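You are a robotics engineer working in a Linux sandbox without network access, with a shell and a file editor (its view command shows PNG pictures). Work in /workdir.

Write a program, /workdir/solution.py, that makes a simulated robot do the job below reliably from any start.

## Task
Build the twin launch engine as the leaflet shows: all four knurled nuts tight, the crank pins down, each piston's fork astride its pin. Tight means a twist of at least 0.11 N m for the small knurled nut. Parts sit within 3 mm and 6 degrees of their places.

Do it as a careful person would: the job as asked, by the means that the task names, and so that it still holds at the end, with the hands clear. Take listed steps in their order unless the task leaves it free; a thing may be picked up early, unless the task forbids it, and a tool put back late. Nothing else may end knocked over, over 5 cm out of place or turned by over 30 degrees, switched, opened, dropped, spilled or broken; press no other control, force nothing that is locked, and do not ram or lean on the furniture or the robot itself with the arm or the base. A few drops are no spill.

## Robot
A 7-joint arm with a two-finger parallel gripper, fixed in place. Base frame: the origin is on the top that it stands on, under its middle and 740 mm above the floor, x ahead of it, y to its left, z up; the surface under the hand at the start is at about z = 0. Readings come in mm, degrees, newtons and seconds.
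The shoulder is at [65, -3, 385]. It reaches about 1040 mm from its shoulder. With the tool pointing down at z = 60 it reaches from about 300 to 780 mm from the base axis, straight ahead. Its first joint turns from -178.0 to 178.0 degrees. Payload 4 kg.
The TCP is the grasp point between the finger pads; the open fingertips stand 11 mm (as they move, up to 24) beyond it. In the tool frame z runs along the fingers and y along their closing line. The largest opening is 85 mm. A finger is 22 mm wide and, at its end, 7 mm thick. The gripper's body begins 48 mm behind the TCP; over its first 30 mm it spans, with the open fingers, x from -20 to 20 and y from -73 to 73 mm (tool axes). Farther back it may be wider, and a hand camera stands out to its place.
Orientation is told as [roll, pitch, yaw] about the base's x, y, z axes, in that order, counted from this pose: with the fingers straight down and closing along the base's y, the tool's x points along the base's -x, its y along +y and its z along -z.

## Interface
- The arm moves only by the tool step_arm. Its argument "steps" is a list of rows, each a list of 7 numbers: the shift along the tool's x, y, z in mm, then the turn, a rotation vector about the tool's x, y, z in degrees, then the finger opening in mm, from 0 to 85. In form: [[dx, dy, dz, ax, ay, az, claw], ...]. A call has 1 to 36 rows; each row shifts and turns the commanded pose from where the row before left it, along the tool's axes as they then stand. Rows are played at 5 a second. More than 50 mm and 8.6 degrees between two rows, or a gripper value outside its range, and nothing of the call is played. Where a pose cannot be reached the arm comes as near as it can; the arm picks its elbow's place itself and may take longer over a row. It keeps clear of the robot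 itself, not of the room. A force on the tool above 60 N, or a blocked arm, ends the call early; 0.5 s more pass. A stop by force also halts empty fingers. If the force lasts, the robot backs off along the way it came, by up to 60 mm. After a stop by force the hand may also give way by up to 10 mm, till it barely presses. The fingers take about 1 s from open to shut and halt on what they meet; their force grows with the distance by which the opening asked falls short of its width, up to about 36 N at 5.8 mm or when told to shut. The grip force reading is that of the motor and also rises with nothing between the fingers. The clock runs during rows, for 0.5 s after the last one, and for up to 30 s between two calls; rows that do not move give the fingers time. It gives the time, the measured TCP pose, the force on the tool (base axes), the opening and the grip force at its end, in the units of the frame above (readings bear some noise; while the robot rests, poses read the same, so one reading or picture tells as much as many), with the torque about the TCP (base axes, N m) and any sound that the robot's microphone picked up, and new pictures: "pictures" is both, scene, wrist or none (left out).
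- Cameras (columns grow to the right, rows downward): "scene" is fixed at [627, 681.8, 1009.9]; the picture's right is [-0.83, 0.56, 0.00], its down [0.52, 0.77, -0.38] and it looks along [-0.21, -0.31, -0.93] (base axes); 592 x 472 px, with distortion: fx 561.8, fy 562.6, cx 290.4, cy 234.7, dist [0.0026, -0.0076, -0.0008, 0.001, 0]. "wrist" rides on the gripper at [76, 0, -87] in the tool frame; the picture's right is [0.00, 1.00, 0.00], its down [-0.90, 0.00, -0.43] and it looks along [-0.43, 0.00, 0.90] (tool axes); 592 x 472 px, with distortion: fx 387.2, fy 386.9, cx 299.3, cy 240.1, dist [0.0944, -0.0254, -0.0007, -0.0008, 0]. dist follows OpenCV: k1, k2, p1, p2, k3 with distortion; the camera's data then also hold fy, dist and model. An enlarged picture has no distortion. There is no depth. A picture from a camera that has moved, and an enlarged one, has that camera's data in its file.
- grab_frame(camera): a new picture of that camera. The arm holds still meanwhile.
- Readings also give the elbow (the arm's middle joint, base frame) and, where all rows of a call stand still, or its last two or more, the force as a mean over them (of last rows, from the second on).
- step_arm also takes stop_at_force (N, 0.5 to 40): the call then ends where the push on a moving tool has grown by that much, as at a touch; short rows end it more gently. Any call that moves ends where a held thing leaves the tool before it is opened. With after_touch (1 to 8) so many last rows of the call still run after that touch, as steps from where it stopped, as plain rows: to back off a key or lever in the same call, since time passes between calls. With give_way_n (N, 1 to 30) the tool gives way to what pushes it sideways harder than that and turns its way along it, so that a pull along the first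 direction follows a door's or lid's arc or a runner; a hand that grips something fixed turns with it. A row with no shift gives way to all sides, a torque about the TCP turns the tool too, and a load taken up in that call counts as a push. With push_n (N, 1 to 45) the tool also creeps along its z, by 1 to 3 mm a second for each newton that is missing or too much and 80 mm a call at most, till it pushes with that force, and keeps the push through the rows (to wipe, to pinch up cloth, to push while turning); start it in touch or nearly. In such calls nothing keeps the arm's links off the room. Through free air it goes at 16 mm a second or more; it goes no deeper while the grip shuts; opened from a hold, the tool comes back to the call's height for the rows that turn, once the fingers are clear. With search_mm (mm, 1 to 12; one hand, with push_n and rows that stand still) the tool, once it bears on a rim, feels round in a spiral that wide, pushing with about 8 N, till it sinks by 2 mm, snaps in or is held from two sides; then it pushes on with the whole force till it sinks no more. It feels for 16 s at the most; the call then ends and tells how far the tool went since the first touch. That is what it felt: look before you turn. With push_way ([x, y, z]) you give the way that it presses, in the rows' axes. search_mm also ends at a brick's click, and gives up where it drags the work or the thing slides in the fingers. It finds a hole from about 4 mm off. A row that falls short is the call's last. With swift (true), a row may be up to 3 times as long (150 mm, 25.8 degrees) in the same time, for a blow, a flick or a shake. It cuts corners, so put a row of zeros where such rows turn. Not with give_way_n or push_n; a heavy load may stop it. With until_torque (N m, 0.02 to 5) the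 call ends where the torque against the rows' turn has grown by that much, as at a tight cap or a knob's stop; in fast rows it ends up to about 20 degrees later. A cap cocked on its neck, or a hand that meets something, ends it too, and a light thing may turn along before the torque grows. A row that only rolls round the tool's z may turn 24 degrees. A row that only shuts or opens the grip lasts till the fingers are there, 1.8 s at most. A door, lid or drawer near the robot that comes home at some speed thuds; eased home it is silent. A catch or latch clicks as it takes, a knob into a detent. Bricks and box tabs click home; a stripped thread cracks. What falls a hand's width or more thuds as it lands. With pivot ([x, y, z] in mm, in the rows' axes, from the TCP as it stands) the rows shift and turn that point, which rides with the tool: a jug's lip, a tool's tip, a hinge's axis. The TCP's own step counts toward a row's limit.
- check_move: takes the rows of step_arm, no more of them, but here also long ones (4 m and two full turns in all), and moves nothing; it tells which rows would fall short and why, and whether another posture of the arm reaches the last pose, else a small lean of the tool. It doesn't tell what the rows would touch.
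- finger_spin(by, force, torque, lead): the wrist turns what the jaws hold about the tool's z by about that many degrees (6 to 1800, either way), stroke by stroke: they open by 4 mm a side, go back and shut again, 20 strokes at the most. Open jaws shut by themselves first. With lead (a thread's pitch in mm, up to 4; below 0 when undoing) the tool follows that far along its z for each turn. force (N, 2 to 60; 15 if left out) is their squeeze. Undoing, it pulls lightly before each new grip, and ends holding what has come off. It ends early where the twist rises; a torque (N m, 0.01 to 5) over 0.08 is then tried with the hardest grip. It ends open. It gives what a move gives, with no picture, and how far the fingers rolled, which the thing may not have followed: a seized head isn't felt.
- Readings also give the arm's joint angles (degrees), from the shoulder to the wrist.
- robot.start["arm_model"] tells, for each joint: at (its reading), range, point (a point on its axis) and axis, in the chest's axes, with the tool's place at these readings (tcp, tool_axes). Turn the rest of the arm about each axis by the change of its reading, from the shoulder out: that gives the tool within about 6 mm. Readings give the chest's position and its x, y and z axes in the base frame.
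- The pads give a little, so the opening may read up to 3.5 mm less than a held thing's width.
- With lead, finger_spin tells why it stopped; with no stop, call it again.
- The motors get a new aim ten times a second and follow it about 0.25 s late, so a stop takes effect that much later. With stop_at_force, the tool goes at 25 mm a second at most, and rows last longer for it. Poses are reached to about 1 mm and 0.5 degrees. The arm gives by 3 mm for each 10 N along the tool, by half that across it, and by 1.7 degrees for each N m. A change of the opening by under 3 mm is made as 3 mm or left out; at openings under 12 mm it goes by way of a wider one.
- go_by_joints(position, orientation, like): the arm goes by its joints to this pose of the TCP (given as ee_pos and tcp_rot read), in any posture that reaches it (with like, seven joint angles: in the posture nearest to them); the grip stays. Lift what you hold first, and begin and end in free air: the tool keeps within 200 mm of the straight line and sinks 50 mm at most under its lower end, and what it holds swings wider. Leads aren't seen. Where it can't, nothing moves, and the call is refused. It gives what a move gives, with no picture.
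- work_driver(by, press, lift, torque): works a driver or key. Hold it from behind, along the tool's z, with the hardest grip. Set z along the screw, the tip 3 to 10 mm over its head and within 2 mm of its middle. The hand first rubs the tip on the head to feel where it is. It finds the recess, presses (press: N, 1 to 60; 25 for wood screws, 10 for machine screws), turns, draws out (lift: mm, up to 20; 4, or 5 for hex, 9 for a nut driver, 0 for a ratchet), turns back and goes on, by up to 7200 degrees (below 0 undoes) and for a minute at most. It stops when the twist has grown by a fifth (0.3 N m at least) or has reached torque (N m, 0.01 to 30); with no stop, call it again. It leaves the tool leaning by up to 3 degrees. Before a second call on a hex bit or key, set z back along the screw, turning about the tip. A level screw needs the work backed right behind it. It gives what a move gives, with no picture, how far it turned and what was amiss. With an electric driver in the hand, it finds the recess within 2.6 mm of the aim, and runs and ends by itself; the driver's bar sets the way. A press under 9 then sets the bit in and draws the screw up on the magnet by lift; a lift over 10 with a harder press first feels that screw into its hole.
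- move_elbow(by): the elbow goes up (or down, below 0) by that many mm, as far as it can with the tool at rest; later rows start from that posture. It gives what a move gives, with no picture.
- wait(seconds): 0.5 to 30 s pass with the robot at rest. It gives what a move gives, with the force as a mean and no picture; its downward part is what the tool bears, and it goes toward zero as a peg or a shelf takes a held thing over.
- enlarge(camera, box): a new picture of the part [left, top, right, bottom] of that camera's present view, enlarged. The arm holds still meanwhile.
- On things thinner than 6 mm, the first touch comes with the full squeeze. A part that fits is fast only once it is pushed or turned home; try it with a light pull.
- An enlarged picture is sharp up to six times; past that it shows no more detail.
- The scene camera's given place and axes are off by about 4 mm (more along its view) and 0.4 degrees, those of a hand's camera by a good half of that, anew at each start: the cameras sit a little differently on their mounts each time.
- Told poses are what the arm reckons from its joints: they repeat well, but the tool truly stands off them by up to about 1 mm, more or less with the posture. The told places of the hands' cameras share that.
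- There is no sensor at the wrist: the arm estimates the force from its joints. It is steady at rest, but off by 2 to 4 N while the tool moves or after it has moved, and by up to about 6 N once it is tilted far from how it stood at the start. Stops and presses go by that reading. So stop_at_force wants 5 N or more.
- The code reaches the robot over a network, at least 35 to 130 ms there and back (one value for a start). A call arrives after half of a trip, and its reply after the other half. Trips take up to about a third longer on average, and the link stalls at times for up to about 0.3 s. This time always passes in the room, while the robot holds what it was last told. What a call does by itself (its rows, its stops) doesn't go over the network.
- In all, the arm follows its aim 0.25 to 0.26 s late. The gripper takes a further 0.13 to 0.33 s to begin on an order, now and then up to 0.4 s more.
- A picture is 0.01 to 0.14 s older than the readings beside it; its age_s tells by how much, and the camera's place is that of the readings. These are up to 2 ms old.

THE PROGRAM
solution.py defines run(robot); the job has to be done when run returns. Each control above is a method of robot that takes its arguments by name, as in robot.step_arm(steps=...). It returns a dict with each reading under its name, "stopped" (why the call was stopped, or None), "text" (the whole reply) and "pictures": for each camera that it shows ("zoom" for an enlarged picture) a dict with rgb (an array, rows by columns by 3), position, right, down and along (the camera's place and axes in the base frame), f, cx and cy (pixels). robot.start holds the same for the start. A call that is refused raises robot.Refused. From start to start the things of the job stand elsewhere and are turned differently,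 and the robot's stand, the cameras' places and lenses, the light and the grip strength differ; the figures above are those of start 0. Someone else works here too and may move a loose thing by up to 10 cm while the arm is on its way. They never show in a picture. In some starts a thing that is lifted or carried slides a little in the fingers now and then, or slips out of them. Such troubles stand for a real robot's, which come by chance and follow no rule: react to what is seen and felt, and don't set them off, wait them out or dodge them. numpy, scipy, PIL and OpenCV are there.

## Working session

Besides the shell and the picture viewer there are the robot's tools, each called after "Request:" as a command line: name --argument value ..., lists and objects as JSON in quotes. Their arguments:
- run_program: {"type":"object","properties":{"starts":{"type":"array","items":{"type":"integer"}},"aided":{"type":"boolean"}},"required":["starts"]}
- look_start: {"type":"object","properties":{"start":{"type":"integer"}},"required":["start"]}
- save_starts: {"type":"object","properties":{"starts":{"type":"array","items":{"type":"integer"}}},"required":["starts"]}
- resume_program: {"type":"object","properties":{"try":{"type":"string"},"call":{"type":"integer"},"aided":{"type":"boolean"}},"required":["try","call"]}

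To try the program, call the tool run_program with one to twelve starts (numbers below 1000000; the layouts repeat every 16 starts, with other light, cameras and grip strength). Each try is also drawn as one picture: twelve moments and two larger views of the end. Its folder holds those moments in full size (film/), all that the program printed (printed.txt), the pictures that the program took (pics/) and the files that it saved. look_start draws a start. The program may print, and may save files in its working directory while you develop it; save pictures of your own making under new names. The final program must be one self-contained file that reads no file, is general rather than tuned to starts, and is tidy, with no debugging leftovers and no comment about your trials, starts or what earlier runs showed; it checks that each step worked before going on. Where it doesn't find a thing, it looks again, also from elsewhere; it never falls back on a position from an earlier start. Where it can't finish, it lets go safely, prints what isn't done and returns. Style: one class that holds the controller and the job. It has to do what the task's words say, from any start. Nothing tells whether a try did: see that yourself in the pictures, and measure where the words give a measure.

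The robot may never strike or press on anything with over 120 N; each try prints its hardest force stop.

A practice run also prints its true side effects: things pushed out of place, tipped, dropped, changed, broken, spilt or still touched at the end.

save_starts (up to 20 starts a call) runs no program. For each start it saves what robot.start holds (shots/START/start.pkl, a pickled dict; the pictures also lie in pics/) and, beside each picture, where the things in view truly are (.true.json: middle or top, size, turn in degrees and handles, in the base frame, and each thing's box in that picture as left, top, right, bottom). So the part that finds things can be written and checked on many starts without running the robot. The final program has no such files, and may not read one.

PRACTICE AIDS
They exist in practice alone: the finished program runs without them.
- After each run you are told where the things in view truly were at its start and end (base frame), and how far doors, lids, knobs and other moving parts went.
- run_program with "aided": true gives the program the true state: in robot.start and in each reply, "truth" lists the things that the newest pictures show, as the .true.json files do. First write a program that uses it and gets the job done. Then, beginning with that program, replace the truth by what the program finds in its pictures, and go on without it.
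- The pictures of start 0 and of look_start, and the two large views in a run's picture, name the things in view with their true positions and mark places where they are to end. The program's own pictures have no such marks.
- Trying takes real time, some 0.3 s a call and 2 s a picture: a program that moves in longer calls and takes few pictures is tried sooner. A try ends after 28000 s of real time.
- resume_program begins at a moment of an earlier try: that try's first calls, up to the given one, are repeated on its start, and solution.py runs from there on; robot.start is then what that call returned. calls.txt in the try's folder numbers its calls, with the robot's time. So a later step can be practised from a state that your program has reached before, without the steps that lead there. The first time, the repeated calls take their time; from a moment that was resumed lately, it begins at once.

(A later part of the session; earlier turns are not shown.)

Request:
run_program --starts '[112,113,114,115,116,118,119,120,121,122,123,124]'

```text
start 112: the program ran to its end; ended at 2140 s after 1022 calls; force stops 0; side effects: none; picture: runs/058_start112/film.png
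truly, at the start (base frame, mm): bright twin crank middle [479.0, 423.0, 21.0], turned 45.0 degrees; brass bearing keep middle [592.0, 268.0, 18.0], turned -103.0 degrees; brass bearing keep middle [601.0, 404.0, 18.0], turned -122.0 degrees; maroon disc wheel middle [261.0, 356.0, 48.0], turned 127.0 degrees; turned pillar middle [628.0, 363.0, 61.0], turned -180.0 degrees; turned pillar middle [628.0, 313.0, 61.0], turned -180.0 degrees; turned pillar middle [581.0, 363.0, 61.0], turned -180.0 degrees; turned pillar middle [581.0, 313.0, 61.0], turned -180.0 degrees; maroon cylinder platform middle [687.0, 213.0, 24.0], turned -180.0 degrees; lagged cylinder middle [170.0, 339.0, 38.0], turned -140.0 degrees; fork-ended piston middle [230.0, 220.0, 87.0], turned -180.0 degrees; brass gland head middle [184.0, 173.0, 23.0], turned 175.0 degrees; lagged cylinder middle [91.0, 264.0, 38.0], turned 24.0 degrees; fork-ended piston middle [140.0, 220.0, 87.0], turned 180.0 degrees; brass gland head middle [74.0, 443.0, 23.0], turned 71.0 degrees; small knurled nut middle [789.0, 394.0, 18.0], turned 6.0 degrees
truly, at the end (base frame, mm): bright twin crank middle [412.0, 270.0, 62.0], turned 180.0 degrees; brass bearing keep middle [487.0, 270.0, 72.0], turned 180.0 degrees; brass bearing keep middle [363.0, 270.0, 72.0], turned 180.0 degrees; maroon disc wheel middle [334.0, 270.0, 65.0], turned 0.0 degrees; turned pillar middle [382.0, 249.0, 85.0], turned 167.0 degrees; turned pillar middle [382.0, 291.0, 85.0], turned 169.0 degrees; turned pillar middle [468.0, 249.0, 85.0], turned 150.0 degrees; turned pillar middle [468.0, 291.0, 85.0], turned 64.0 degrees; maroon cylinder platform middle [425.0, 270.0, 129.0], turned 180.0 degrees; lagged cylinder middle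 [449.0, 270.0, 153.0], turned -177.0 degrees; fork-ended piston middle [449.0, 270.0, 123.0], turned -180.0 degrees; brass gland head middle [448.0, 270.0, 183.0], turned 165.0 degrees; lagged cylinder middle [401.0, 270.0, 153.0], turned -29.0 degrees; fork-ended piston middle [400.0, 270.0, 123.0], turned 180.0 degrees; brass gland head middle [401.0, 270.0, 183.0], turned -70.0 degrees; small knurled nut middle [363.0, 249.0, 84.0], turned 103.0 degrees
Setback: the nut slipped out of the fingers.
Out of place at the last look: nothing

start 113: the program ran to its end; ended at 1972 s after 922 calls; force stops 0; side effects: none; picture: runs/058_start113/film.png
truly, at the start (base frame, mm): bright twin crank middle [560.0, 326.0, 30.0], turned 90.0 degrees; brass bearing keep middle [532.0, 8.0, 18.0], turned -175.0 degrees; brass bearing keep middle [495.0, 60.0, 18.0], turned 90.0 degrees; maroon disc wheel middle [606.0, 416.0, 48.0], turned -162.0 degrees; turned pillar middle [513.0, 122.0, 61.0], turned 90.0 degrees; turned pillar middle [463.0, 122.0, 61.0], turned 90.0 degrees; turned pillar middle [513.0, 169.0, 61.0], turned 90.0 degrees; turned pillar middle [463.0, 169.0, 61.0], turned 90.0 degrees; maroon cylinder platform middle [363.0, 63.0, 24.0], turned 90.0 degrees; lagged cylinder middle [555.0, 568.0, 38.0], turned 90.0 degrees; fork-ended piston middle [370.0, 520.0, 87.0], turned 90.0 degrees; brass gland head middle [450.0, 534.0, 23.0], turned 71.0 degrees; lagged cylinder middle [364.0, 658.0, 38.0], turned -149.0 degrees; fork-ended piston middle [370.0, 610.0, 87.0], turned 90.0 degrees; brass gland head middle [533.0, 707.0, 13.0], turned 56.0 degrees; small knurled nut middle [590.0, 208.0, 18.0], turned 87.0 degrees
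truly, at the end (base frame, mm): bright twin crank middle [420.0, 338.0, 62.0], turned 90.0 degrees; brass bearing keep middle [420.0, 387.0, 72.0], turned -90.0 degrees; brass bearing keep middle [420.0, 263.0, 72.0], turned 90.0 degrees; maroon disc wheel middle [420.0, 416.0, 65.0], turned -90.0 degrees; turned pillar middle [399.0, 368.0, 85.0], turned 151.0 degrees; turned pillar middle [440.0, 368.0, 85.0], turned 119.0 degrees; turned pillar middle [441.0, 282.0, 85.0], turned 120.0 degrees; maroon cylinder platform middle [420.0, 325.0, 129.0], turned -90.0 degrees; lagged cylinder middle [419.0, 301.0, 153.0], turned -144.0 degrees; fork-ended piston middle [419.0, 301.0, 123.0], turned 90.0 degrees; brass gland head middle [419.0, 301.0, 183.0], turned -5.0 degrees; lagged cylinder middle [420.0, 349.0, 153.0], turned -25.0 degrees; fork-ended piston middle [420.0, 350.0, 123.0], turned 90.0 degrees; brass gland head middle [420.0, 349.0, 183.0], turned 84.0 degrees; small knurled nut middle [441.0, 263.0, 84.0], turned 126.0 degrees; small knurled nut middle [399.0, 387.0, 84.0], turned -79.0 degrees
Out of place at the last look: nothing

start 114: the program ran to its end; ended at 2067 s after 977 calls; force stops 0; side effects: none; picture: runs/058_start114/film.png
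truly, at the start (base frame, mm): bright twin crank middle [560.0, 326.0, 30.0], turned 90.0 degrees; brass bearing keep middle [428.0, 151.0, 18.0], turned -167.0 degrees; brass bearing keep middle [440.0, 70.0, 18.0], turned -24.0 degrees; maroon disc wheel middle [395.0, 563.0, 48.0], turned -109.0 degrees; turned pillar middle [513.0, 122.0, 61.0], turned 90.0 degrees; turned pillar middle [463.0, 122.0, 61.0], turned 90.0 degrees; turned pillar middle [513.0, 169.0, 61.0], turned 90.0 degrees; turned pillar middle [463.0, 169.0, 61.0], turned 90.0 degrees; maroon cylinder platform middle [363.0, 63.0, 24.0], turned 90.0 degrees; lagged cylinder middle [586.0, 556.0, 38.0], turned 0.0 degrees; fork-ended piston middle [370.0, 520.0, 87.0], turned 90.0 degrees; brass gland head middle [317.0, 480.0, 23.0], turned 39.0 degrees; lagged cylinder middle [516.0, 668.0, 38.0], turned -142.0 degrees; fork-ended piston middle [370.0, 610.0, 87.0], turned 90.0 degrees; brass gland head middle [438.0, 666.0, 23.0], turned -6.0 degrees; small knurled nut middle [332.0, -25.0, 18.0], turned -53.0 degrees
truly, at the end (base frame, mm): bright twin crank middle [420.0, 338.0, 62.0], turned 90.0 degrees; brass bearing keep middle [420.0, 263.0, 72.0], turned 90.0 degrees; brass bearing keep middle [420.0, 387.0, 72.0], turned 90.0 degrees; maroon disc wheel middle [420.0, 416.0, 65.0], turned 90.0 degrees; turned pillar middle [399.0, 368.0, 85.0], turned -121.0 degrees; turned pillar middle [441.0, 368.0, 85.0], turned -143.0 degrees; turned pillar middle [399.0, 282.0, 85.0], turned 46.0 degrees; turned pillar middle [441.0, 282.0, 85.0], turned 47.0 degrees; maroon cylinder platform middle [420.0, 325.0, 129.0], turned 90.0 degrees; lagged cylinder middle [420.0, 301.0,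 153.0], turned -141.0 degrees; fork-ended piston middle [420.0, 301.0, 123.0], turned 90.0 degrees; brass gland head middle [420.0, 302.0, 183.0], turned -63.0 degrees; lagged cylinder middle [420.0, 349.0, 153.0], turned -101.0 degrees; fork-ended piston middle [420.0, 349.0, 123.0], turned 90.0 degrees; brass gland head middle [420.0, 350.0, 183.0], turned -50.0 degrees; small knurled nut middle [441.0, 387.0, 84.0], turned -95.0 degrees
Setback: the nut did not go home.
Out of place at the last look: nothing

start 115: the program ran to its end; ended at 1960 s after 921 calls; force stops 0; side effects: none; picture: runs/058_start115/film.png
truly, at the start (base frame, mm): bright twin crank middle [590.0, 132.0, 30.0], turned 135.0 degrees; brass bearing keep middle [804.0, -145.0, 18.0], turned 113.0 degrees; brass bearing keep middle [745.0, -244.0, 16.0], turned -126.0 degrees; maroon disc wheel middle [456.0, 205.0, 48.0], turned -134.0 degrees; turned pillar middle [701.0, -46.0, 61.0], turned 135.0 degrees; turned pillar middle [665.0, -81.0, 61.0], turned 135.0 degrees; turned pillar middle [668.0, -12.0, 61.0], turned 135.0 degrees; turned pillar middle [632.0, -48.0, 61.0], turned 135.0 degrees; maroon cylinder platform middle [636.0, -193.0, 24.0], turned 135.0 degrees; lagged cylinder middle [359.0, -4.0, 38.0], turned -59.0 degrees; fork-ended piston middle [318.0, 134.0, 87.0], turned 135.0 degrees; brass gland head middle [495.0, 275.0, 23.0], turned 147.0 degrees; lagged cylinder middle [375.0, 342.0, 38.0], turned -83.0 degrees; fork-ended piston middle [254.0, 198.0, 87.0], turned 135.0 degrees; brass gland head middle [234.0, 289.0, 23.0], turned 112.0 degrees; small knurled nut middle [695.0, -269.0, 18.0], turned -179.0 degrees
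truly, at the end (base frame, mm): bright twin crank middle [483.0, 42.0, 62.0], turned 135.0 degrees; brass bearing keep middle [535.0, -11.0, 72.0], turned -45.0 degrees; brass bearing keep middle [447.0, 76.0, 72.0], turned -45.0 degrees; maroon disc wheel middle [427.0, 96.0, 65.0], turned 135.0 degrees; turned pillar middle [446.0, 48.0, 85.0], turned 15.0 degrees; turned pillar middle [476.0, 77.0, 85.0], turned -145.0 degrees; turned pillar middle [507.0, -13.0, 85.0], turned 161.0 degrees; turned pillar middle [537.0, 17.0, 85.0], turned 165.0 degrees; maroon cylinder platform middle [492.0, 32.0, 129.0], turned 135.0 degrees; lagged cylinder middle [509.0, 15.0, 153.0], turned 1.0 degrees; fork-ended piston middle [509.0, 16.0, 123.0], turned 135.0 degrees; brass gland head middle [509.0, 15.0, 183.0], turned 107.0 degrees; lagged cylinder middle [475.0, 49.0, 153.0], turned -113.0 degrees; fork-ended piston middle [475.0, 49.0, 123.0], turned -46.0 degrees; brass gland head middle [474.0, 49.0, 183.0], turned 40.0 degrees; small knurled nut middle [433.0, 61.0, 84.0], turned 150.0 degrees
Out of place at the last look: nothing

start 116: the program ran to its end; ended at 2851 s after 1290 calls; force stops 0; side effects: none; picture: runs/058_start116/film.png
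truly, at the start (base frame, mm): bright twin crank middle [660.0, 61.0, 30.0], turned 135.0 degrees; brass bearing keep middle [883.0, -195.0, 18.0], turned -18.0 degrees; brass bearing keep middle [832.0, -324.0, 8.0], turned -41.0 degrees; maroon disc wheel middle [466.0, 131.0, 48.0], turned 147.0 degrees; turned pillar middle [771.0, -116.0, 61.0], turned 135.0 degrees; turned pillar middle [736.0, -152.0, 61.0], turned 135.0 degrees; turned pillar middle [738.0, -83.0, 61.0], turned 135.0 degrees; turned pillar middle [703.0, -119.0, 61.0], turned 135.0 degrees; maroon cylinder platform middle [707.0, -264.0, 24.0], turned 135.0 degrees; lagged cylinder middle [565.0, 216.0, 38.0], turned -135.0 degrees; fork-ended piston middle [389.0, 64.0, 87.0], turned 135.0 degrees; brass gland head middle [449.0, -85.0, 23.0], turned -55.0 degrees; lagged cylinder middle [406.0, 288.0, 38.0], turned -91.0 degrees; fork-ended piston middle [325.0, 127.0, 87.0], turned 135.0 degrees; brass gland head middle [288.0, 181.0, 23.0], turned 46.0 degrees; small knurled nut middle [760.0, -211.0, 18.0], turned 7.0 degrees
truly, at the end (base frame, mm): bright twin crank middle [553.0, -29.0, 62.0], turned 135.0 degrees; brass bearing keep middle [606.0, -82.0, 72.0], turned -45.0 degrees; brass bearing keep middle [518.0, 5.0, 72.0], turned 135.0 degrees; maroon disc wheel middle [498.0, 26.0, 65.0], turned -45.0 degrees; turned pillar middle [546.0, 7.0, 85.0], turned 122.0 degrees; turned pillar middle [578.0, -84.0, 85.0], turned -179.0 degrees; turned pillar middle [607.0, -54.0, 85.0], turned 155.0 degrees; maroon cylinder platform middle [562.0, -38.0, 129.0], turned 135.0 degrees; lagged cylinder middle [579.0, -55.0, 153.0], turned -75.0 degrees; fork-ended piston middle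 [579.0, -55.0, 123.0], turned 134.0 degrees; brass gland head middle [579.0, -55.0, 183.0], turned 95.0 degrees; lagged cylinder middle [545.0, -21.0, 153.0], turned 148.0 degrees; fork-ended piston middle [545.0, -21.0, 123.0], turned 135.0 degrees; brass gland head middle [546.0, -21.0, 183.0], turned -42.0 degrees; small knurled nut middle [591.0, -97.0, 84.0], turned -24.0 degrees; small knurled nut middle [621.0, -67.0, 84.0], turned 49.0 degrees
Setback: the keep does not sit right.
Setback: the nut slipped out of the fingers.
Setback: the nut is no longer where it was.
Setback: the pillar slipped out of the fingers.
Setback: the pillar slipped out of the fingers.
Out of place at the last look: nothing

start 118: the program ran to its end; ended at 1945 s after 954 calls; force stops 0; side effects: none; picture: runs/058_start118/film.png
truly, at the start (base frame, mm): bright twin crank middle [590.0, 61.0, 30.0], turned 135.0 degrees; brass bearing keep middle [782.0, -236.0, 18.0], turned -68.0 degrees; brass bearing keep middle [715.0, -329.0, 18.0], turned 96.0 degrees; maroon disc wheel middle [372.0, -70.0, 48.0], turned 171.0 degrees; turned pillar middle [701.0, -116.0, 61.0], turned 135.0 degrees; turned pillar middle [665.0, -152.0, 61.0], turned 135.0 degrees; turned pillar middle [668.0, -83.0, 61.0], turned 135.0 degrees; turned pillar middle [632.0, -119.0, 61.0], turned 135.0 degrees; maroon cylinder platform middle [637.0, -264.0, 24.0], turned 135.0 degrees; lagged cylinder middle [450.0, 226.0, 38.0], turned 148.0 degrees; fork-ended piston middle [318.0, 64.0, 87.0], turned 135.0 degrees; brass gland head middle [369.0, 126.0, 23.0], turned 82.0 degrees; lagged cylinder middle [262.0, 331.0, 18.0], turned 47.0 degrees; fork-ended piston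 middle [255.0, 127.0, 87.0], turned 135.0 degrees; brass gland head middle [238.0, 194.0, 23.0], turned -134.0 degrees; small knurled nut middle [716.0, -247.0, 18.0], turned -64.0 degrees
truly, at the end (base frame, mm): bright twin crank middle [482.0, -29.0, 62.0], turned 135.0 degrees; brass bearing keep middle [535.0, -82.0, 72.0], turned 135.0 degrees; brass bearing keep middle [448.0, 6.0, 72.0], turned -45.0 degrees; maroon disc wheel middle [427.0, 26.0, 65.0], turned 135.0 degrees; turned pillar middle [446.0, -23.0, 85.0], turned 96.0 degrees; turned pillar middle [476.0, 7.0, 85.0], turned -81.0 degrees; turned pillar middle [507.0, -83.0, 85.0], turned 34.0 degrees; turned pillar middle [537.0, -54.0, 85.0], turned 153.0 degrees; maroon cylinder platform middle [491.0, -38.0, 129.0], turned 135.0 degrees; lagged cylinder middle [508.0, -55.0, 153.0], turned 118.0 degrees; fork-ended piston middle [508.0, -55.0, 123.0], turned 134.0 degrees; brass gland head middle [508.0, -55.0, 183.0], turned -101.0 degrees; lagged cylinder middle [474.0, -21.0, 153.0], turned -146.0 degrees; fork-ended piston middle [474.0, -21.0, 123.0], turned 136.0 degrees; brass gland head middle [474.0, -21.0, 183.0], turned 168.0 degrees; small knurled nut middle [462.0, 20.0, 84.0], turned -26.0 degrees
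Out of place at the last look: nothing

start 119: the program ran to its end; ended at 2377 s after 1099 calls; force stops 0; side effects: none; picture: runs/058_start119/film.png
truly, at the start (base frame, mm): bright twin crank middle [554.0, 96.0, 30.0], turned 135.0 degrees; brass bearing keep middle [763.0, -196.0, 18.0], turned 38.0 degrees; brass bearing keep middle [716.0, -123.0, 18.0], turned 172.0 degrees; maroon disc wheel middle [381.0, 217.0, 48.0], turned 57.0 degrees; turned pillar middle [665.0, -81.0, 61.0], turned 135.0 degrees; turned pillar middle [630.0, -116.0, 61.0], turned 135.0 degrees; turned pillar middle [632.0, -48.0, 61.0], turned 135.0 degrees; turned pillar middle [597.0, -83.0, 61.0], turned 135.0 degrees; maroon cylinder platform middle [601.0, -229.0, 24.0], turned 135.0 degrees; lagged cylinder middle [236.0, 76.0, 38.0], turned -148.0 degrees; fork-ended piston middle [283.0, 99.0, 87.0], turned 135.0 degrees; brass gland head middle [300.0, 152.0, 23.0], turned -21.0 degrees; lagged cylinder middle [303.0, 343.0, 38.0], turned -94.0 degrees; fork-ended piston middle [219.0, 163.0, 87.0], turned 135.0 degrees; brass gland head middle [230.0, 236.0, 23.0], turned 80.0 degrees; small knurled nut middle [739.0, -65.0, 18.0], turned 159.0 degrees
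truly, at the end (base frame, mm): bright twin crank middle [447.0, 6.0, 62.0], turned 135.0 degrees; brass bearing keep middle [413.0, 41.0, 72.0], turned 135.0 degrees; brass bearing keep middle [500.0, -47.0, 72.0], turned 135.0 degrees; maroon disc wheel middle [392.0, 61.0, 65.0], turned -45.0 degrees; turned pillar middle [411.0, 13.0, 85.0], turned 96.0 degrees; turned pillar middle [440.0, 42.0, 85.0], turned -169.0 degrees; turned pillar middle [501.0, -18.0, 85.0], turned 165.0 degrees; maroon cylinder platform middle [456.0, -3.0, 129.0], turned 135.0 degrees; lagged cylinder middle [473.0, -20.0, 153.0], turned 141.0 degrees; fork-ended piston middle [473.0, -20.0, 123.0], turned 135.0 degrees; brass gland head middle [473.0, -20.0, 183.0], turned -78.0 degrees; lagged cylinder middle [439.0, 14.0, 153.0], turned -172.0 degrees; fork-ended piston middle [439.0, 14.0, 123.0], turned 135.0 degrees; brass gland head middle [439.0, 14.0, 183.0], turned -129.0 degrees; small knurled nut middle [515.0, -32.0, 84.0], turned 15.0 degrees; small knurled nut middle [485.0, -62.0, 84.0], turned 101.0 degrees
Setback: the crank slipped out of the fingers.
Setback: the nut is no longer where it was.
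Setback: the pillar slipped out of the fingers.
Setback: the head slipped out of the fingers.
Out of place at the last look: nothing

start 120: the program ran to its end; ended at 2308 s after 1054 calls; force stops 0; side effects: none; picture: runs/058_start120/film.png
truly, at the start (base frame, mm): bright twin crank middle [559.0, -5.0, 21.0], turned 101.0 degrees; brass bearing keep middle [677.0, -281.0, 18.0], turned 18.0 degrees; brass bearing keep middle [755.0, -212.0, 18.0], turned 100.0 degrees; maroon disc wheel middle [388.0, -138.0, 48.0], turned 157.0 degrees; turned pillar middle [665.0, -152.0, 61.0], turned 135.0 degrees; turned pillar middle [630.0, -187.0, 61.0], turned 135.0 degrees; turned pillar middle [632.0, -119.0, 61.0], turned 135.0 degrees; turned pillar middle [597.0, -154.0, 61.0], turned 135.0 degrees; maroon cylinder platform middle [601.0, -300.0, 24.0], turned 135.0 degrees; lagged cylinder middle [244.0, -22.0, 38.0], turned -112.0 degrees; fork-ended piston middle [283.0, 28.0, 87.0], turned 135.0 degrees; brass gland head middle [339.0, 46.0, 23.0], turned 75.0 degrees; lagged cylinder middle [355.0, 202.0, 38.0], turned 20.0 degrees; fork-ended piston middle [219.0, 92.0, 87.0], turned 135.0 degrees; brass gland head middle [264.0, 273.0, 16.0], turned 39.0 degrees; small knurled nut middle [729.0, -87.0, 18.0], turned -28.0 degrees
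truly, at the end (base frame, mm): bright twin crank middle [447.0, -65.0, 62.0], turned 135.0 degrees; brass bearing keep middle [500.0, -118.0, 72.0], turned -45.0 degrees; brass bearing keep middle [412.0, -30.0, 72.0], turned -45.0 degrees; maroon disc wheel middle [392.0, -10.0, 65.0], turned 135.0 degrees; turned pillar middle [410.0, -59.0, 85.0], turned 152.0 degrees; turned pillar middle [440.0, -29.0, 85.0], turned 151.0 degrees; turned pillar middle [471.0, -119.0, 85.0], turned -122.0 degrees; turned pillar middle [501.0, -90.0, 85.0], turned 134.0 degrees; maroon cylinder platform middle [456.0, -74.0, 129.0], turned 135.0 degrees; lagged cylinder middle [472.0, -91.0, 153.0], turned -77.0 degrees; fork-ended piston middle [472.0, -91.0, 123.0], turned 135.0 degrees; brass gland head middle [473.0, -91.0, 183.0], turned -117.0 degrees; lagged cylinder middle [439.0, -57.0, 153.0], turned -35.0 degrees; fork-ended piston middle [439.0, -57.0, 123.0], turned 136.0 degrees; brass gland head middle [439.0, -57.0, 183.0], turned -120.0 degrees; small knurled nut middle [485.0, -133.0, 84.0], turned -152.0 degrees
Out of place at the last look: nothing

start 121: the program ran to its end; ended at 1992 s after 940 calls; force stops 0; side effects: none; picture: runs/058_start121/film.png
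truly, at the start (base frame, mm): bright twin crank middle [485.0, -165.0, 30.0], turned 45.0 degrees; brass bearing keep middle [209.0, -350.0, 18.0], turned 45.0 degrees; brass bearing keep middle [191.0, -389.0, 18.0], turned -142.0 degrees; maroon disc wheel middle [558.0, 19.0, 48.0], turned 0.0 degrees; turned pillar middle [308.0, -276.0, 61.0], turned 45.0 degrees; turned pillar middle [272.0, -241.0, 61.0], turned 45.0 degrees; turned pillar middle [341.0, -243.0, 61.0], turned 45.0 degrees; turned pillar middle [306.0, -208.0, 61.0], turned 45.0 degrees; maroon cylinder platform middle [160.0, -212.0, 24.0], turned 45.0 degrees; lagged cylinder middle [470.0, -117.0, 38.0], turned 145.0 degrees; fork-ended piston middle [488.0, 106.0, 87.0], turned 45.0 degrees; brass gland head middle [714.0, -25.0, 15.0], turned 136.0 degrees; lagged cylinder middle [711.0, 201.0, 18.0], turned 135.0 degrees; fork-ended piston middle [552.0, 170.0, 87.0], turned 45.0 degrees; brass gland head middle [779.0, 41.0, 16.0], turned 25.0 degrees; small knurled nut middle [260.0, -433.0, 18.0], turned 31.0 degrees
truly, at the end (base frame, mm): bright twin crank middle [394.0, -58.0, 62.0], turned 45.0 degrees; brass bearing keep middle [341.0, -111.0, 72.0], turned 45.0 degrees; brass bearing keep middle [429.0, -23.0, 72.0], turned 45.0 degrees; maroon disc wheel middle [449.0, -3.0, 65.0], turned -135.0 degrees; turned pillar middle [430.0, -51.0, 85.0], turned -44.0 degrees; turned pillar middle [340.0, -82.0, 85.0], turned 72.0 degrees; turned pillar middle [370.0, -112.0, 85.0], turned 77.0 degrees; maroon cylinder platform middle [385.0, -67.0, 129.0], turned -135.0 degrees; lagged cylinder middle [368.0, -84.0, 153.0], turned 144.0 degrees; fork-ended piston middle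 [368.0, -84.0, 123.0], turned 45.0 degrees; brass gland head middle [367.0, -84.0, 183.0], turned -12.0 degrees; lagged cylinder middle [402.0, -50.0, 153.0], turned -15.0 degrees; fork-ended piston middle [402.0, -50.0, 123.0], turned 45.0 degrees; brass gland head middle [401.0, -50.0, 183.0], turned -136.0 degrees; small knurled nut middle [414.0, -8.0, 84.0], turned 162.0 degrees; small knurled nut middle [327.0, -96.0, 84.0], turned 97.0 degrees
Out of place at the last look: nothing

start 122: the program ran to its end; ended at 1908 s after 945 calls; force stops 0; side effects: none; picture: runs/058_start122/film.png
truly, at the start (base frame, mm): bright twin crank middle [590.0, 61.0, 30.0], turned 135.0 degrees; brass bearing keep middle [815.0, -102.0, 18.0], turned -140.0 degrees; brass bearing keep middle [815.0, -228.0, 18.0], turned -165.0 degrees; maroon disc wheel middle [422.0, 108.0, 48.0], turned -44.0 degrees; turned pillar middle [701.0, -117.0, 61.0], turned 135.0 degrees; turned pillar middle [665.0, -152.0, 61.0], turned 135.0 degrees; turned pillar middle [668.0, -83.0, 61.0], turned 135.0 degrees; turned pillar middle [632.0, -119.0, 61.0], turned 135.0 degrees; maroon cylinder platform middle [636.0, -264.0, 24.0], turned 135.0 degrees; lagged cylinder middle [351.0, 104.0, 38.0], turned 128.0 degrees; fork-ended piston middle [318.0, 64.0, 87.0], turned 135.0 degrees; brass gland head middle [326.0, -61.0, 15.0], turned -19.0 degrees; lagged cylinder middle [388.0, 313.0, 38.0], turned -10.0 degrees; fork-ended piston middle [255.0, 127.0, 87.0], turned 135.0 degrees; brass gland head middle [288.0, 301.0, 13.0], turned 150.0 degrees; small knurled nut middle [646.0, -178.0, 18.0], turned -146.0 degrees
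truly, at the end (base frame, mm): bright twin crank middle [482.0, -29.0, 62.0], turned 135.0 degrees; brass bearing keep middle [535.0, -82.0, 72.0], turned -45.0 degrees; brass bearing keep middle [448.0, 6.0, 72.0], turned -45.0 degrees; maroon disc wheel middle [427.0, 26.0, 65.0], turned -45.0 degrees; turned pillar middle [446.0, -23.0, 85.0], turned 30.0 degrees; turned pillar middle [476.0, 7.0, 85.0], turned 45.0 degrees; turned pillar middle [507.0, -84.0, 85.0], turned 17.0 degrees; turned pillar middle [536.0, -54.0, 85.0], turned 171.0 degrees; maroon cylinder platform middle [491.0, -38.0, 129.0], turned 135.0 degrees; lagged cylinder middle [508.0, -55.0, 153.0], turned 121.0 degrees; fork-ended piston middle [508.0, -55.0, 123.0], turned 135.0 degrees; brass gland head middle [507.0, -55.0, 183.0], turned -15.0 degrees; lagged cylinder middle [474.0, -21.0, 153.0], turned -111.0 degrees; fork-ended piston middle [474.0, -21.0, 123.0], turned 136.0 degrees; brass gland head middle [474.0, -21.0, 183.0], turned 16.0 degrees; small knurled nut middle [550.0, -68.0, 84.0], turned 124.0 degrees
Out of place at the last look: nothing

start 123: the program ran to its end; ended at 2446 s after 1142 calls; force stops 0; side effects: none; picture: runs/058_start123/film.png
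truly, at the start (base frame, mm): bright twin crank middle [376.0, 349.0, 21.0], turned 179.0 degrees; brass bearing keep middle [803.0, 392.0, 15.0], turned -147.0 degrees; brass bearing keep middle [731.0, 302.0, 18.0], turned 105.0 degrees; maroon disc wheel middle [329.0, 408.0, 48.0], turned -93.0 degrees; turned pillar middle [628.0, 363.0, 61.0], turned -180.0 degrees; turned pillar middle [628.0, 313.0, 61.0], turned -180.0 degrees; turned pillar middle [581.0, 363.0, 61.0], turned -180.0 degrees; turned pillar middle [581.0, 313.0, 61.0], turned -180.0 degrees; maroon cylinder platform middle [687.0, 213.0, 24.0], turned -180.0 degrees; lagged cylinder middle [187.0, 257.0, 38.0], turned -82.0 degrees; fork-ended piston middle [230.0, 220.0, 87.0], turned -180.0 degrees; brass gland head middle [174.0, 396.0, 23.0], turned -138.0 degrees; lagged cylinder middle [66.0, 254.0, 38.0], turned -11.0 degrees; fork-ended piston middle [140.0, 220.0, 87.0], turned -180.0 degrees; brass gland head middle [139.0, 474.0, 13.0], turned 12.0 degrees; small knurled nut middle [740.0, 441.0, 18.0], turned 165.0 degrees
truly, at the end (base frame, mm): bright twin crank middle [412.0, 270.0, 62.0], turned 180.0 degrees; brass bearing keep middle [363.0, 271.0, 72.0], turned 0.0 degrees; brass bearing keep middle [487.0, 270.0, 72.0], turned 180.0 degrees; maroon disc wheel middle [334.0, 270.0, 65.0], turned 180.0 degrees; turned pillar middle [382.0, 249.0, 85.0], turned 166.0 degrees; turned pillar middle [382.0, 291.0, 85.0], turned 154.0 degrees; turned pillar middle [468.0, 249.0, 85.0], turned 137.0 degrees; turned pillar middle [468.0, 291.0, 85.0], turned 46.0 degrees; maroon cylinder platform middle [424.0, 270.0, 129.0], turned 180.0 degrees; lagged cylinder middle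 [448.0, 270.0, 153.0], turned -121.0 degrees; fork-ended piston middle [448.0, 270.0, 123.0], turned 180.0 degrees; brass gland head middle [448.0, 270.0, 183.0], turned 176.0 degrees; lagged cylinder middle [400.0, 270.0, 153.0], turned -82.0 degrees; fork-ended piston middle [400.0, 270.0, 123.0], turned 179.0 degrees; brass gland head middle [400.0, 270.0, 183.0], turned -34.0 degrees; small knurled nut middle [363.0, 291.0, 84.0], turned 62.0 degrees
Setback: the nut slipped out of the fingers.
Setback: the wheel did not go home.
Out of place at the last look: nothing

start 124: the program ran to its end; ended at 2116 s after 1028 calls; force stops 0; side effects: none; picture: runs/058_start124/film.png
truly, at the start (base frame, mm): bright twin crank middle [489.0, 177.0, 25.0], turned 153.0 degrees; brass bearing keep middle [767.0, -165.0, 18.0], turned 43.0 degrees; brass bearing keep middle [686.0, 3.0, 18.0], turned 71.0 degrees; maroon disc wheel middle [222.0, -15.0, 11.0], turned -110.0 degrees; turned pillar middle [665.0, -81.0, 61.0], turned 135.0 degrees; turned pillar middle [630.0, -116.0, 61.0], turned 135.0 degrees; turned pillar middle [632.0, -48.0, 61.0], turned 135.0 degrees; turned pillar middle [597.0, -83.0, 61.0], turned 135.0 degrees; maroon cylinder platform middle [601.0, -229.0, 24.0], turned 135.0 degrees; lagged cylinder middle [588.0, 86.0, 38.0], turned 63.0 degrees; fork-ended piston middle [283.0, 99.0, 87.0], turned 135.0 degrees; brass gland head middle [396.0, 144.0, 23.0], turned -44.0 degrees; lagged cylinder middle [347.0, 328.0, 38.0], turned 70.0 degrees; fork-ended piston middle [219.0, 163.0, 87.0], turned 135.0 degrees; brass gland head middle [294.0, 293.0, 23.0], turned -147.0 degrees; small knurled nut middle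 [745.0, -258.0, 6.0], turned 169.0 degrees
truly, at the end (base frame, mm): bright twin crank middle [447.0, 6.0, 62.0], turned 135.0 degrees; brass bearing keep middle [412.0, 41.0, 72.0], turned 135.0 degrees; brass bearing keep middle [500.0, -47.0, 72.0], turned 135.0 degrees; maroon disc wheel middle [392.0, 61.0, 65.0], turned -45.0 degrees; turned pillar middle [411.0, 13.0, 85.0], turned 110.0 degrees; turned pillar middle [440.0, 42.0, 85.0], turned 51.0 degrees; turned pillar middle [472.0, -48.0, 85.0], turned -119.0 degrees; turned pillar middle [501.0, -19.0, 85.0], turned -129.0 degrees; maroon cylinder platform middle [456.0, -3.0, 129.0], turned 135.0 degrees; lagged cylinder middle [473.0, -20.0, 153.0], turned -65.0 degrees; fork-ended piston middle [473.0, -20.0, 123.0], turned 136.0 degrees; brass gland head middle [473.0, -19.0, 183.0], turned -54.0 degrees; lagged cylinder middle [439.0, 14.0, 153.0], turned -24.0 degrees; fork-ended piston middle [439.0, 14.0, 123.0], turned 135.0 degrees; brass gland head middle [439.0, 15.0, 183.0], turned 114.0 degrees; small knurled nut middle [427.0, 56.0, 84.0], turned -41.0 degrees
Out of place at the last look: nothing
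```

View /workdir/runs/058_start116/film.png

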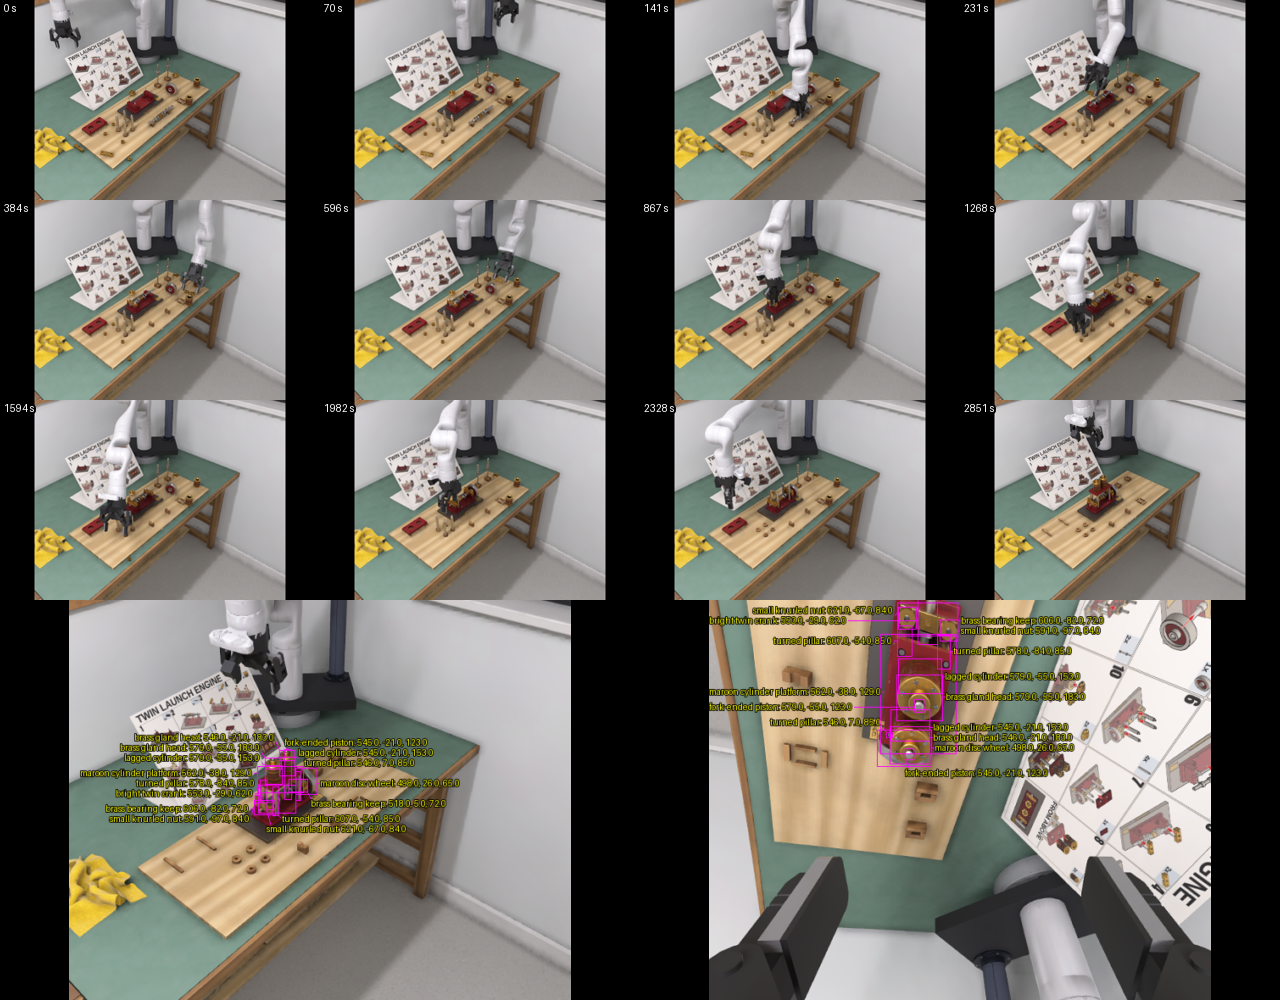

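```bash
cd /tmp/x1; cat o1.txt o2.txt | wc -l; cat o1.txt o2.txt | grep -E "FAILED|ARM|REACH|no free|cannot|Error|views|could not" | cut -c1-330
```

```text
21
```

```bash
sleep 575; cat /tmp/x1/o?.txt | wc -l
```

```text
34
```

```bash
cd /tmp/x1; (while pgrep -f t_cross.py >/dev/null; do sleep 20; done; cat o?.txt | wc -l) 
```

```text
Still running in the background as job /tmp/bash_jobs.1000/ae0f3f68533f (pid 14538).
```

```bash
cd /workdir; cmp solution.py bak/final_058.py && echo same; ps aux | grep t_cross | grep -v grep; wc -l /tmp/x1/o?.txt; cat /tmp/x1/o?.txt | grep -E "FAILED|ARM|REACH|no free|cannot|Error|views|could not" | cut -c1-330
```

```text
same
  24 /tmp/x1/o1.txt
  22 /tmp/x1/o2.txt
  46 total
4x13x0 7s [383. 327.] keep cannot be gripped where it lies. x6; FAILED 2 [-350. -192.   15.] lean 20 base [ 945. -150.]
5x10x0 201s [317. 421.] nut cannot be gripped where it lies.; park-pillar; park-nut
```

```bash
cd /workdir; wc solution.py; tail -n 8 /tmp/x1/o1.txt | cut -c1-250; tail -n 8 /tmp/x1/o2.txt | cut -c1-250
```

```text
  2050  13714 110383 solution.py
8x9x0 81s [334. 226.] 
7x3x11 75s [271. 289.] 
13x0x14 103s [295. 381.] park-nut
3x5x9 85s [309. 330.] park-cylinder
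2x6x9 65s [-342.  345.] park-cylinder
14x2x0 132s [334. 278.] park-nut
9x12x0 174s [-183.  277.] clash-wheel; park-wheel x2
2x0x3 76s [-344.  343.] 
13x1x0 82s [316. 368.] 
5x14x20 73s [308. 421.] 
5x10x0 201s [317. 421.] nut cannot be gripped where it lies.; park-pillar; park-nut
3x13x17 78s [269. 343.] 
0x9x0 86s [365. 270.] 
2x3x6 82s [-347.  334.] 
2x1x0 48s [-325.  360.] 
12x8x0 100s [284. 279.] 
```

```bash
cd /tmp/x1; cat t_cross.py; ls /tmp/cross_* 
```

```text
from t_drop import *
import re
RUNS={}
for r in sorted(glob.glob('/workdir/runs/05[257]_start*')):
    st=sorted(glob.glob(r+'/state_*.pkl'))
    if st and pickle.load(open(st[0],'rb'))['done']==0: RUNS[int(r.split('start')[1])%16]=st[0]
same=lambda views,shape,pose,*a,**k: Record(pose=pose.copy(),worth=.6,score=.6,colour=1,extent=500)
sol.judge=sol.fit=same
class Fake2(Fake):
    def step_arm(self,steps,**k):
        self.o=steps[-1][6] or self.b.width or 0
        r=super().step_arm(steps)
        if not postures(self.tool) and reach_left(self.tool)<-4: self.notes.append('REACH')
        elif self.b.arm_room(self.q)<-8: self.notes.append('ARM%.0f'%self.b.arm_room(self.q))
        return r
    def finger_spin(self,**k): return {**self.reply(),'stopped':'twist'}
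def cross(i,j,jitter=0):
    b=builder(RUNS[i]); o=builder(RUNS[j]); rng=np.random.default_rng([i,j,jitter])
    b.robot=Fake2(b.tool); b.robot.b=b; notes=b.robot.notes=[]
    if jitter:
        c=b.kit[:3,3]; m=shift(*c)@shift(*rng.uniform(-30,30,2),0)@shift(*-c)
        for t in b.things[1:]: t.pose=m@t.pose
        b.kit=m@b.kit
    b.things=[t for t in b.things if t.kind not in PARTS]
    for t in o.loose():
        t.pose=b.kit@inverse(o.kit)@t.pose
        if b.room(carry(t.pose,t.shape.points)+3*Z).min()<-1.5: notes.append('clash-'+t.kind)
        b.things.append(t)
    b.snap_thing=lambda thing,m=0: Record(pose=b.tool@CAMERA,tool=b.tool)
    b.snap=lambda *a,**k: Record(pose=b.tool@CAMERA,tool=b.tool)
    b.grip_holds=lambda: True
    b.measure=lambda t,v: same(0,0,t.pose); b.can_lie=lambda *a: True
    let_go=b.let_go
    def let():
        t=b.held; let_go()
        if t and carry(t.pose,t.shape.edges)[:,2].min()<28: settle(b,t); notes.append('park-'+t.kind)
    b.let_go=let
    def refind():
        b.last_seen=None
        if b.missing(): t=b.former[-1]; t.failures=0; b.things.append(t)
    b.look_for_missing=refind
    sol.print=lambda s,*a: notes.append(s.replace('Setback: the ','')) if 'Out of' not in s else None
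    t0=time.time(); n=len(b.overview())
    if n<20: notes.append(f'views{n}')
    for k,seat in enumerate(SEATS):
        if not b.persist(6,b.step,seat):
            t=b.held or (b.loose(seat.kind) or [b.former[-1]])[0]; notes.append(f'FAILED {k} {within(b.kit,t.pose[:3,3]).round()} lean {lean_of(t.kind,t.pose):.0f} base {t.pose[:2,3].round()}')
            b.done=k; pickle.dump(sol._state(b),open(f'/tmp/cross_{i}_{j}_{jitter}.pkl','wb')); break
    else: b.misplaced(); b.stand_back()
    out=[]
    for key,g in itertools.groupby(notes): g=len(list(g)); out.append(key+(f' x{g}' if g>1 else ''))
    print(f'{i}x{j}x{jitter} {time.time()-t0:.0f}s',within(b.kit,SHOULDER)[:2].round(),'; '.join(out),flush=True)
if __name__=='__main__':
    for a in sys.argv[1:]: cross(*map(int,a.split('x')))
/tmp/cross_4_13_0.pkl
```

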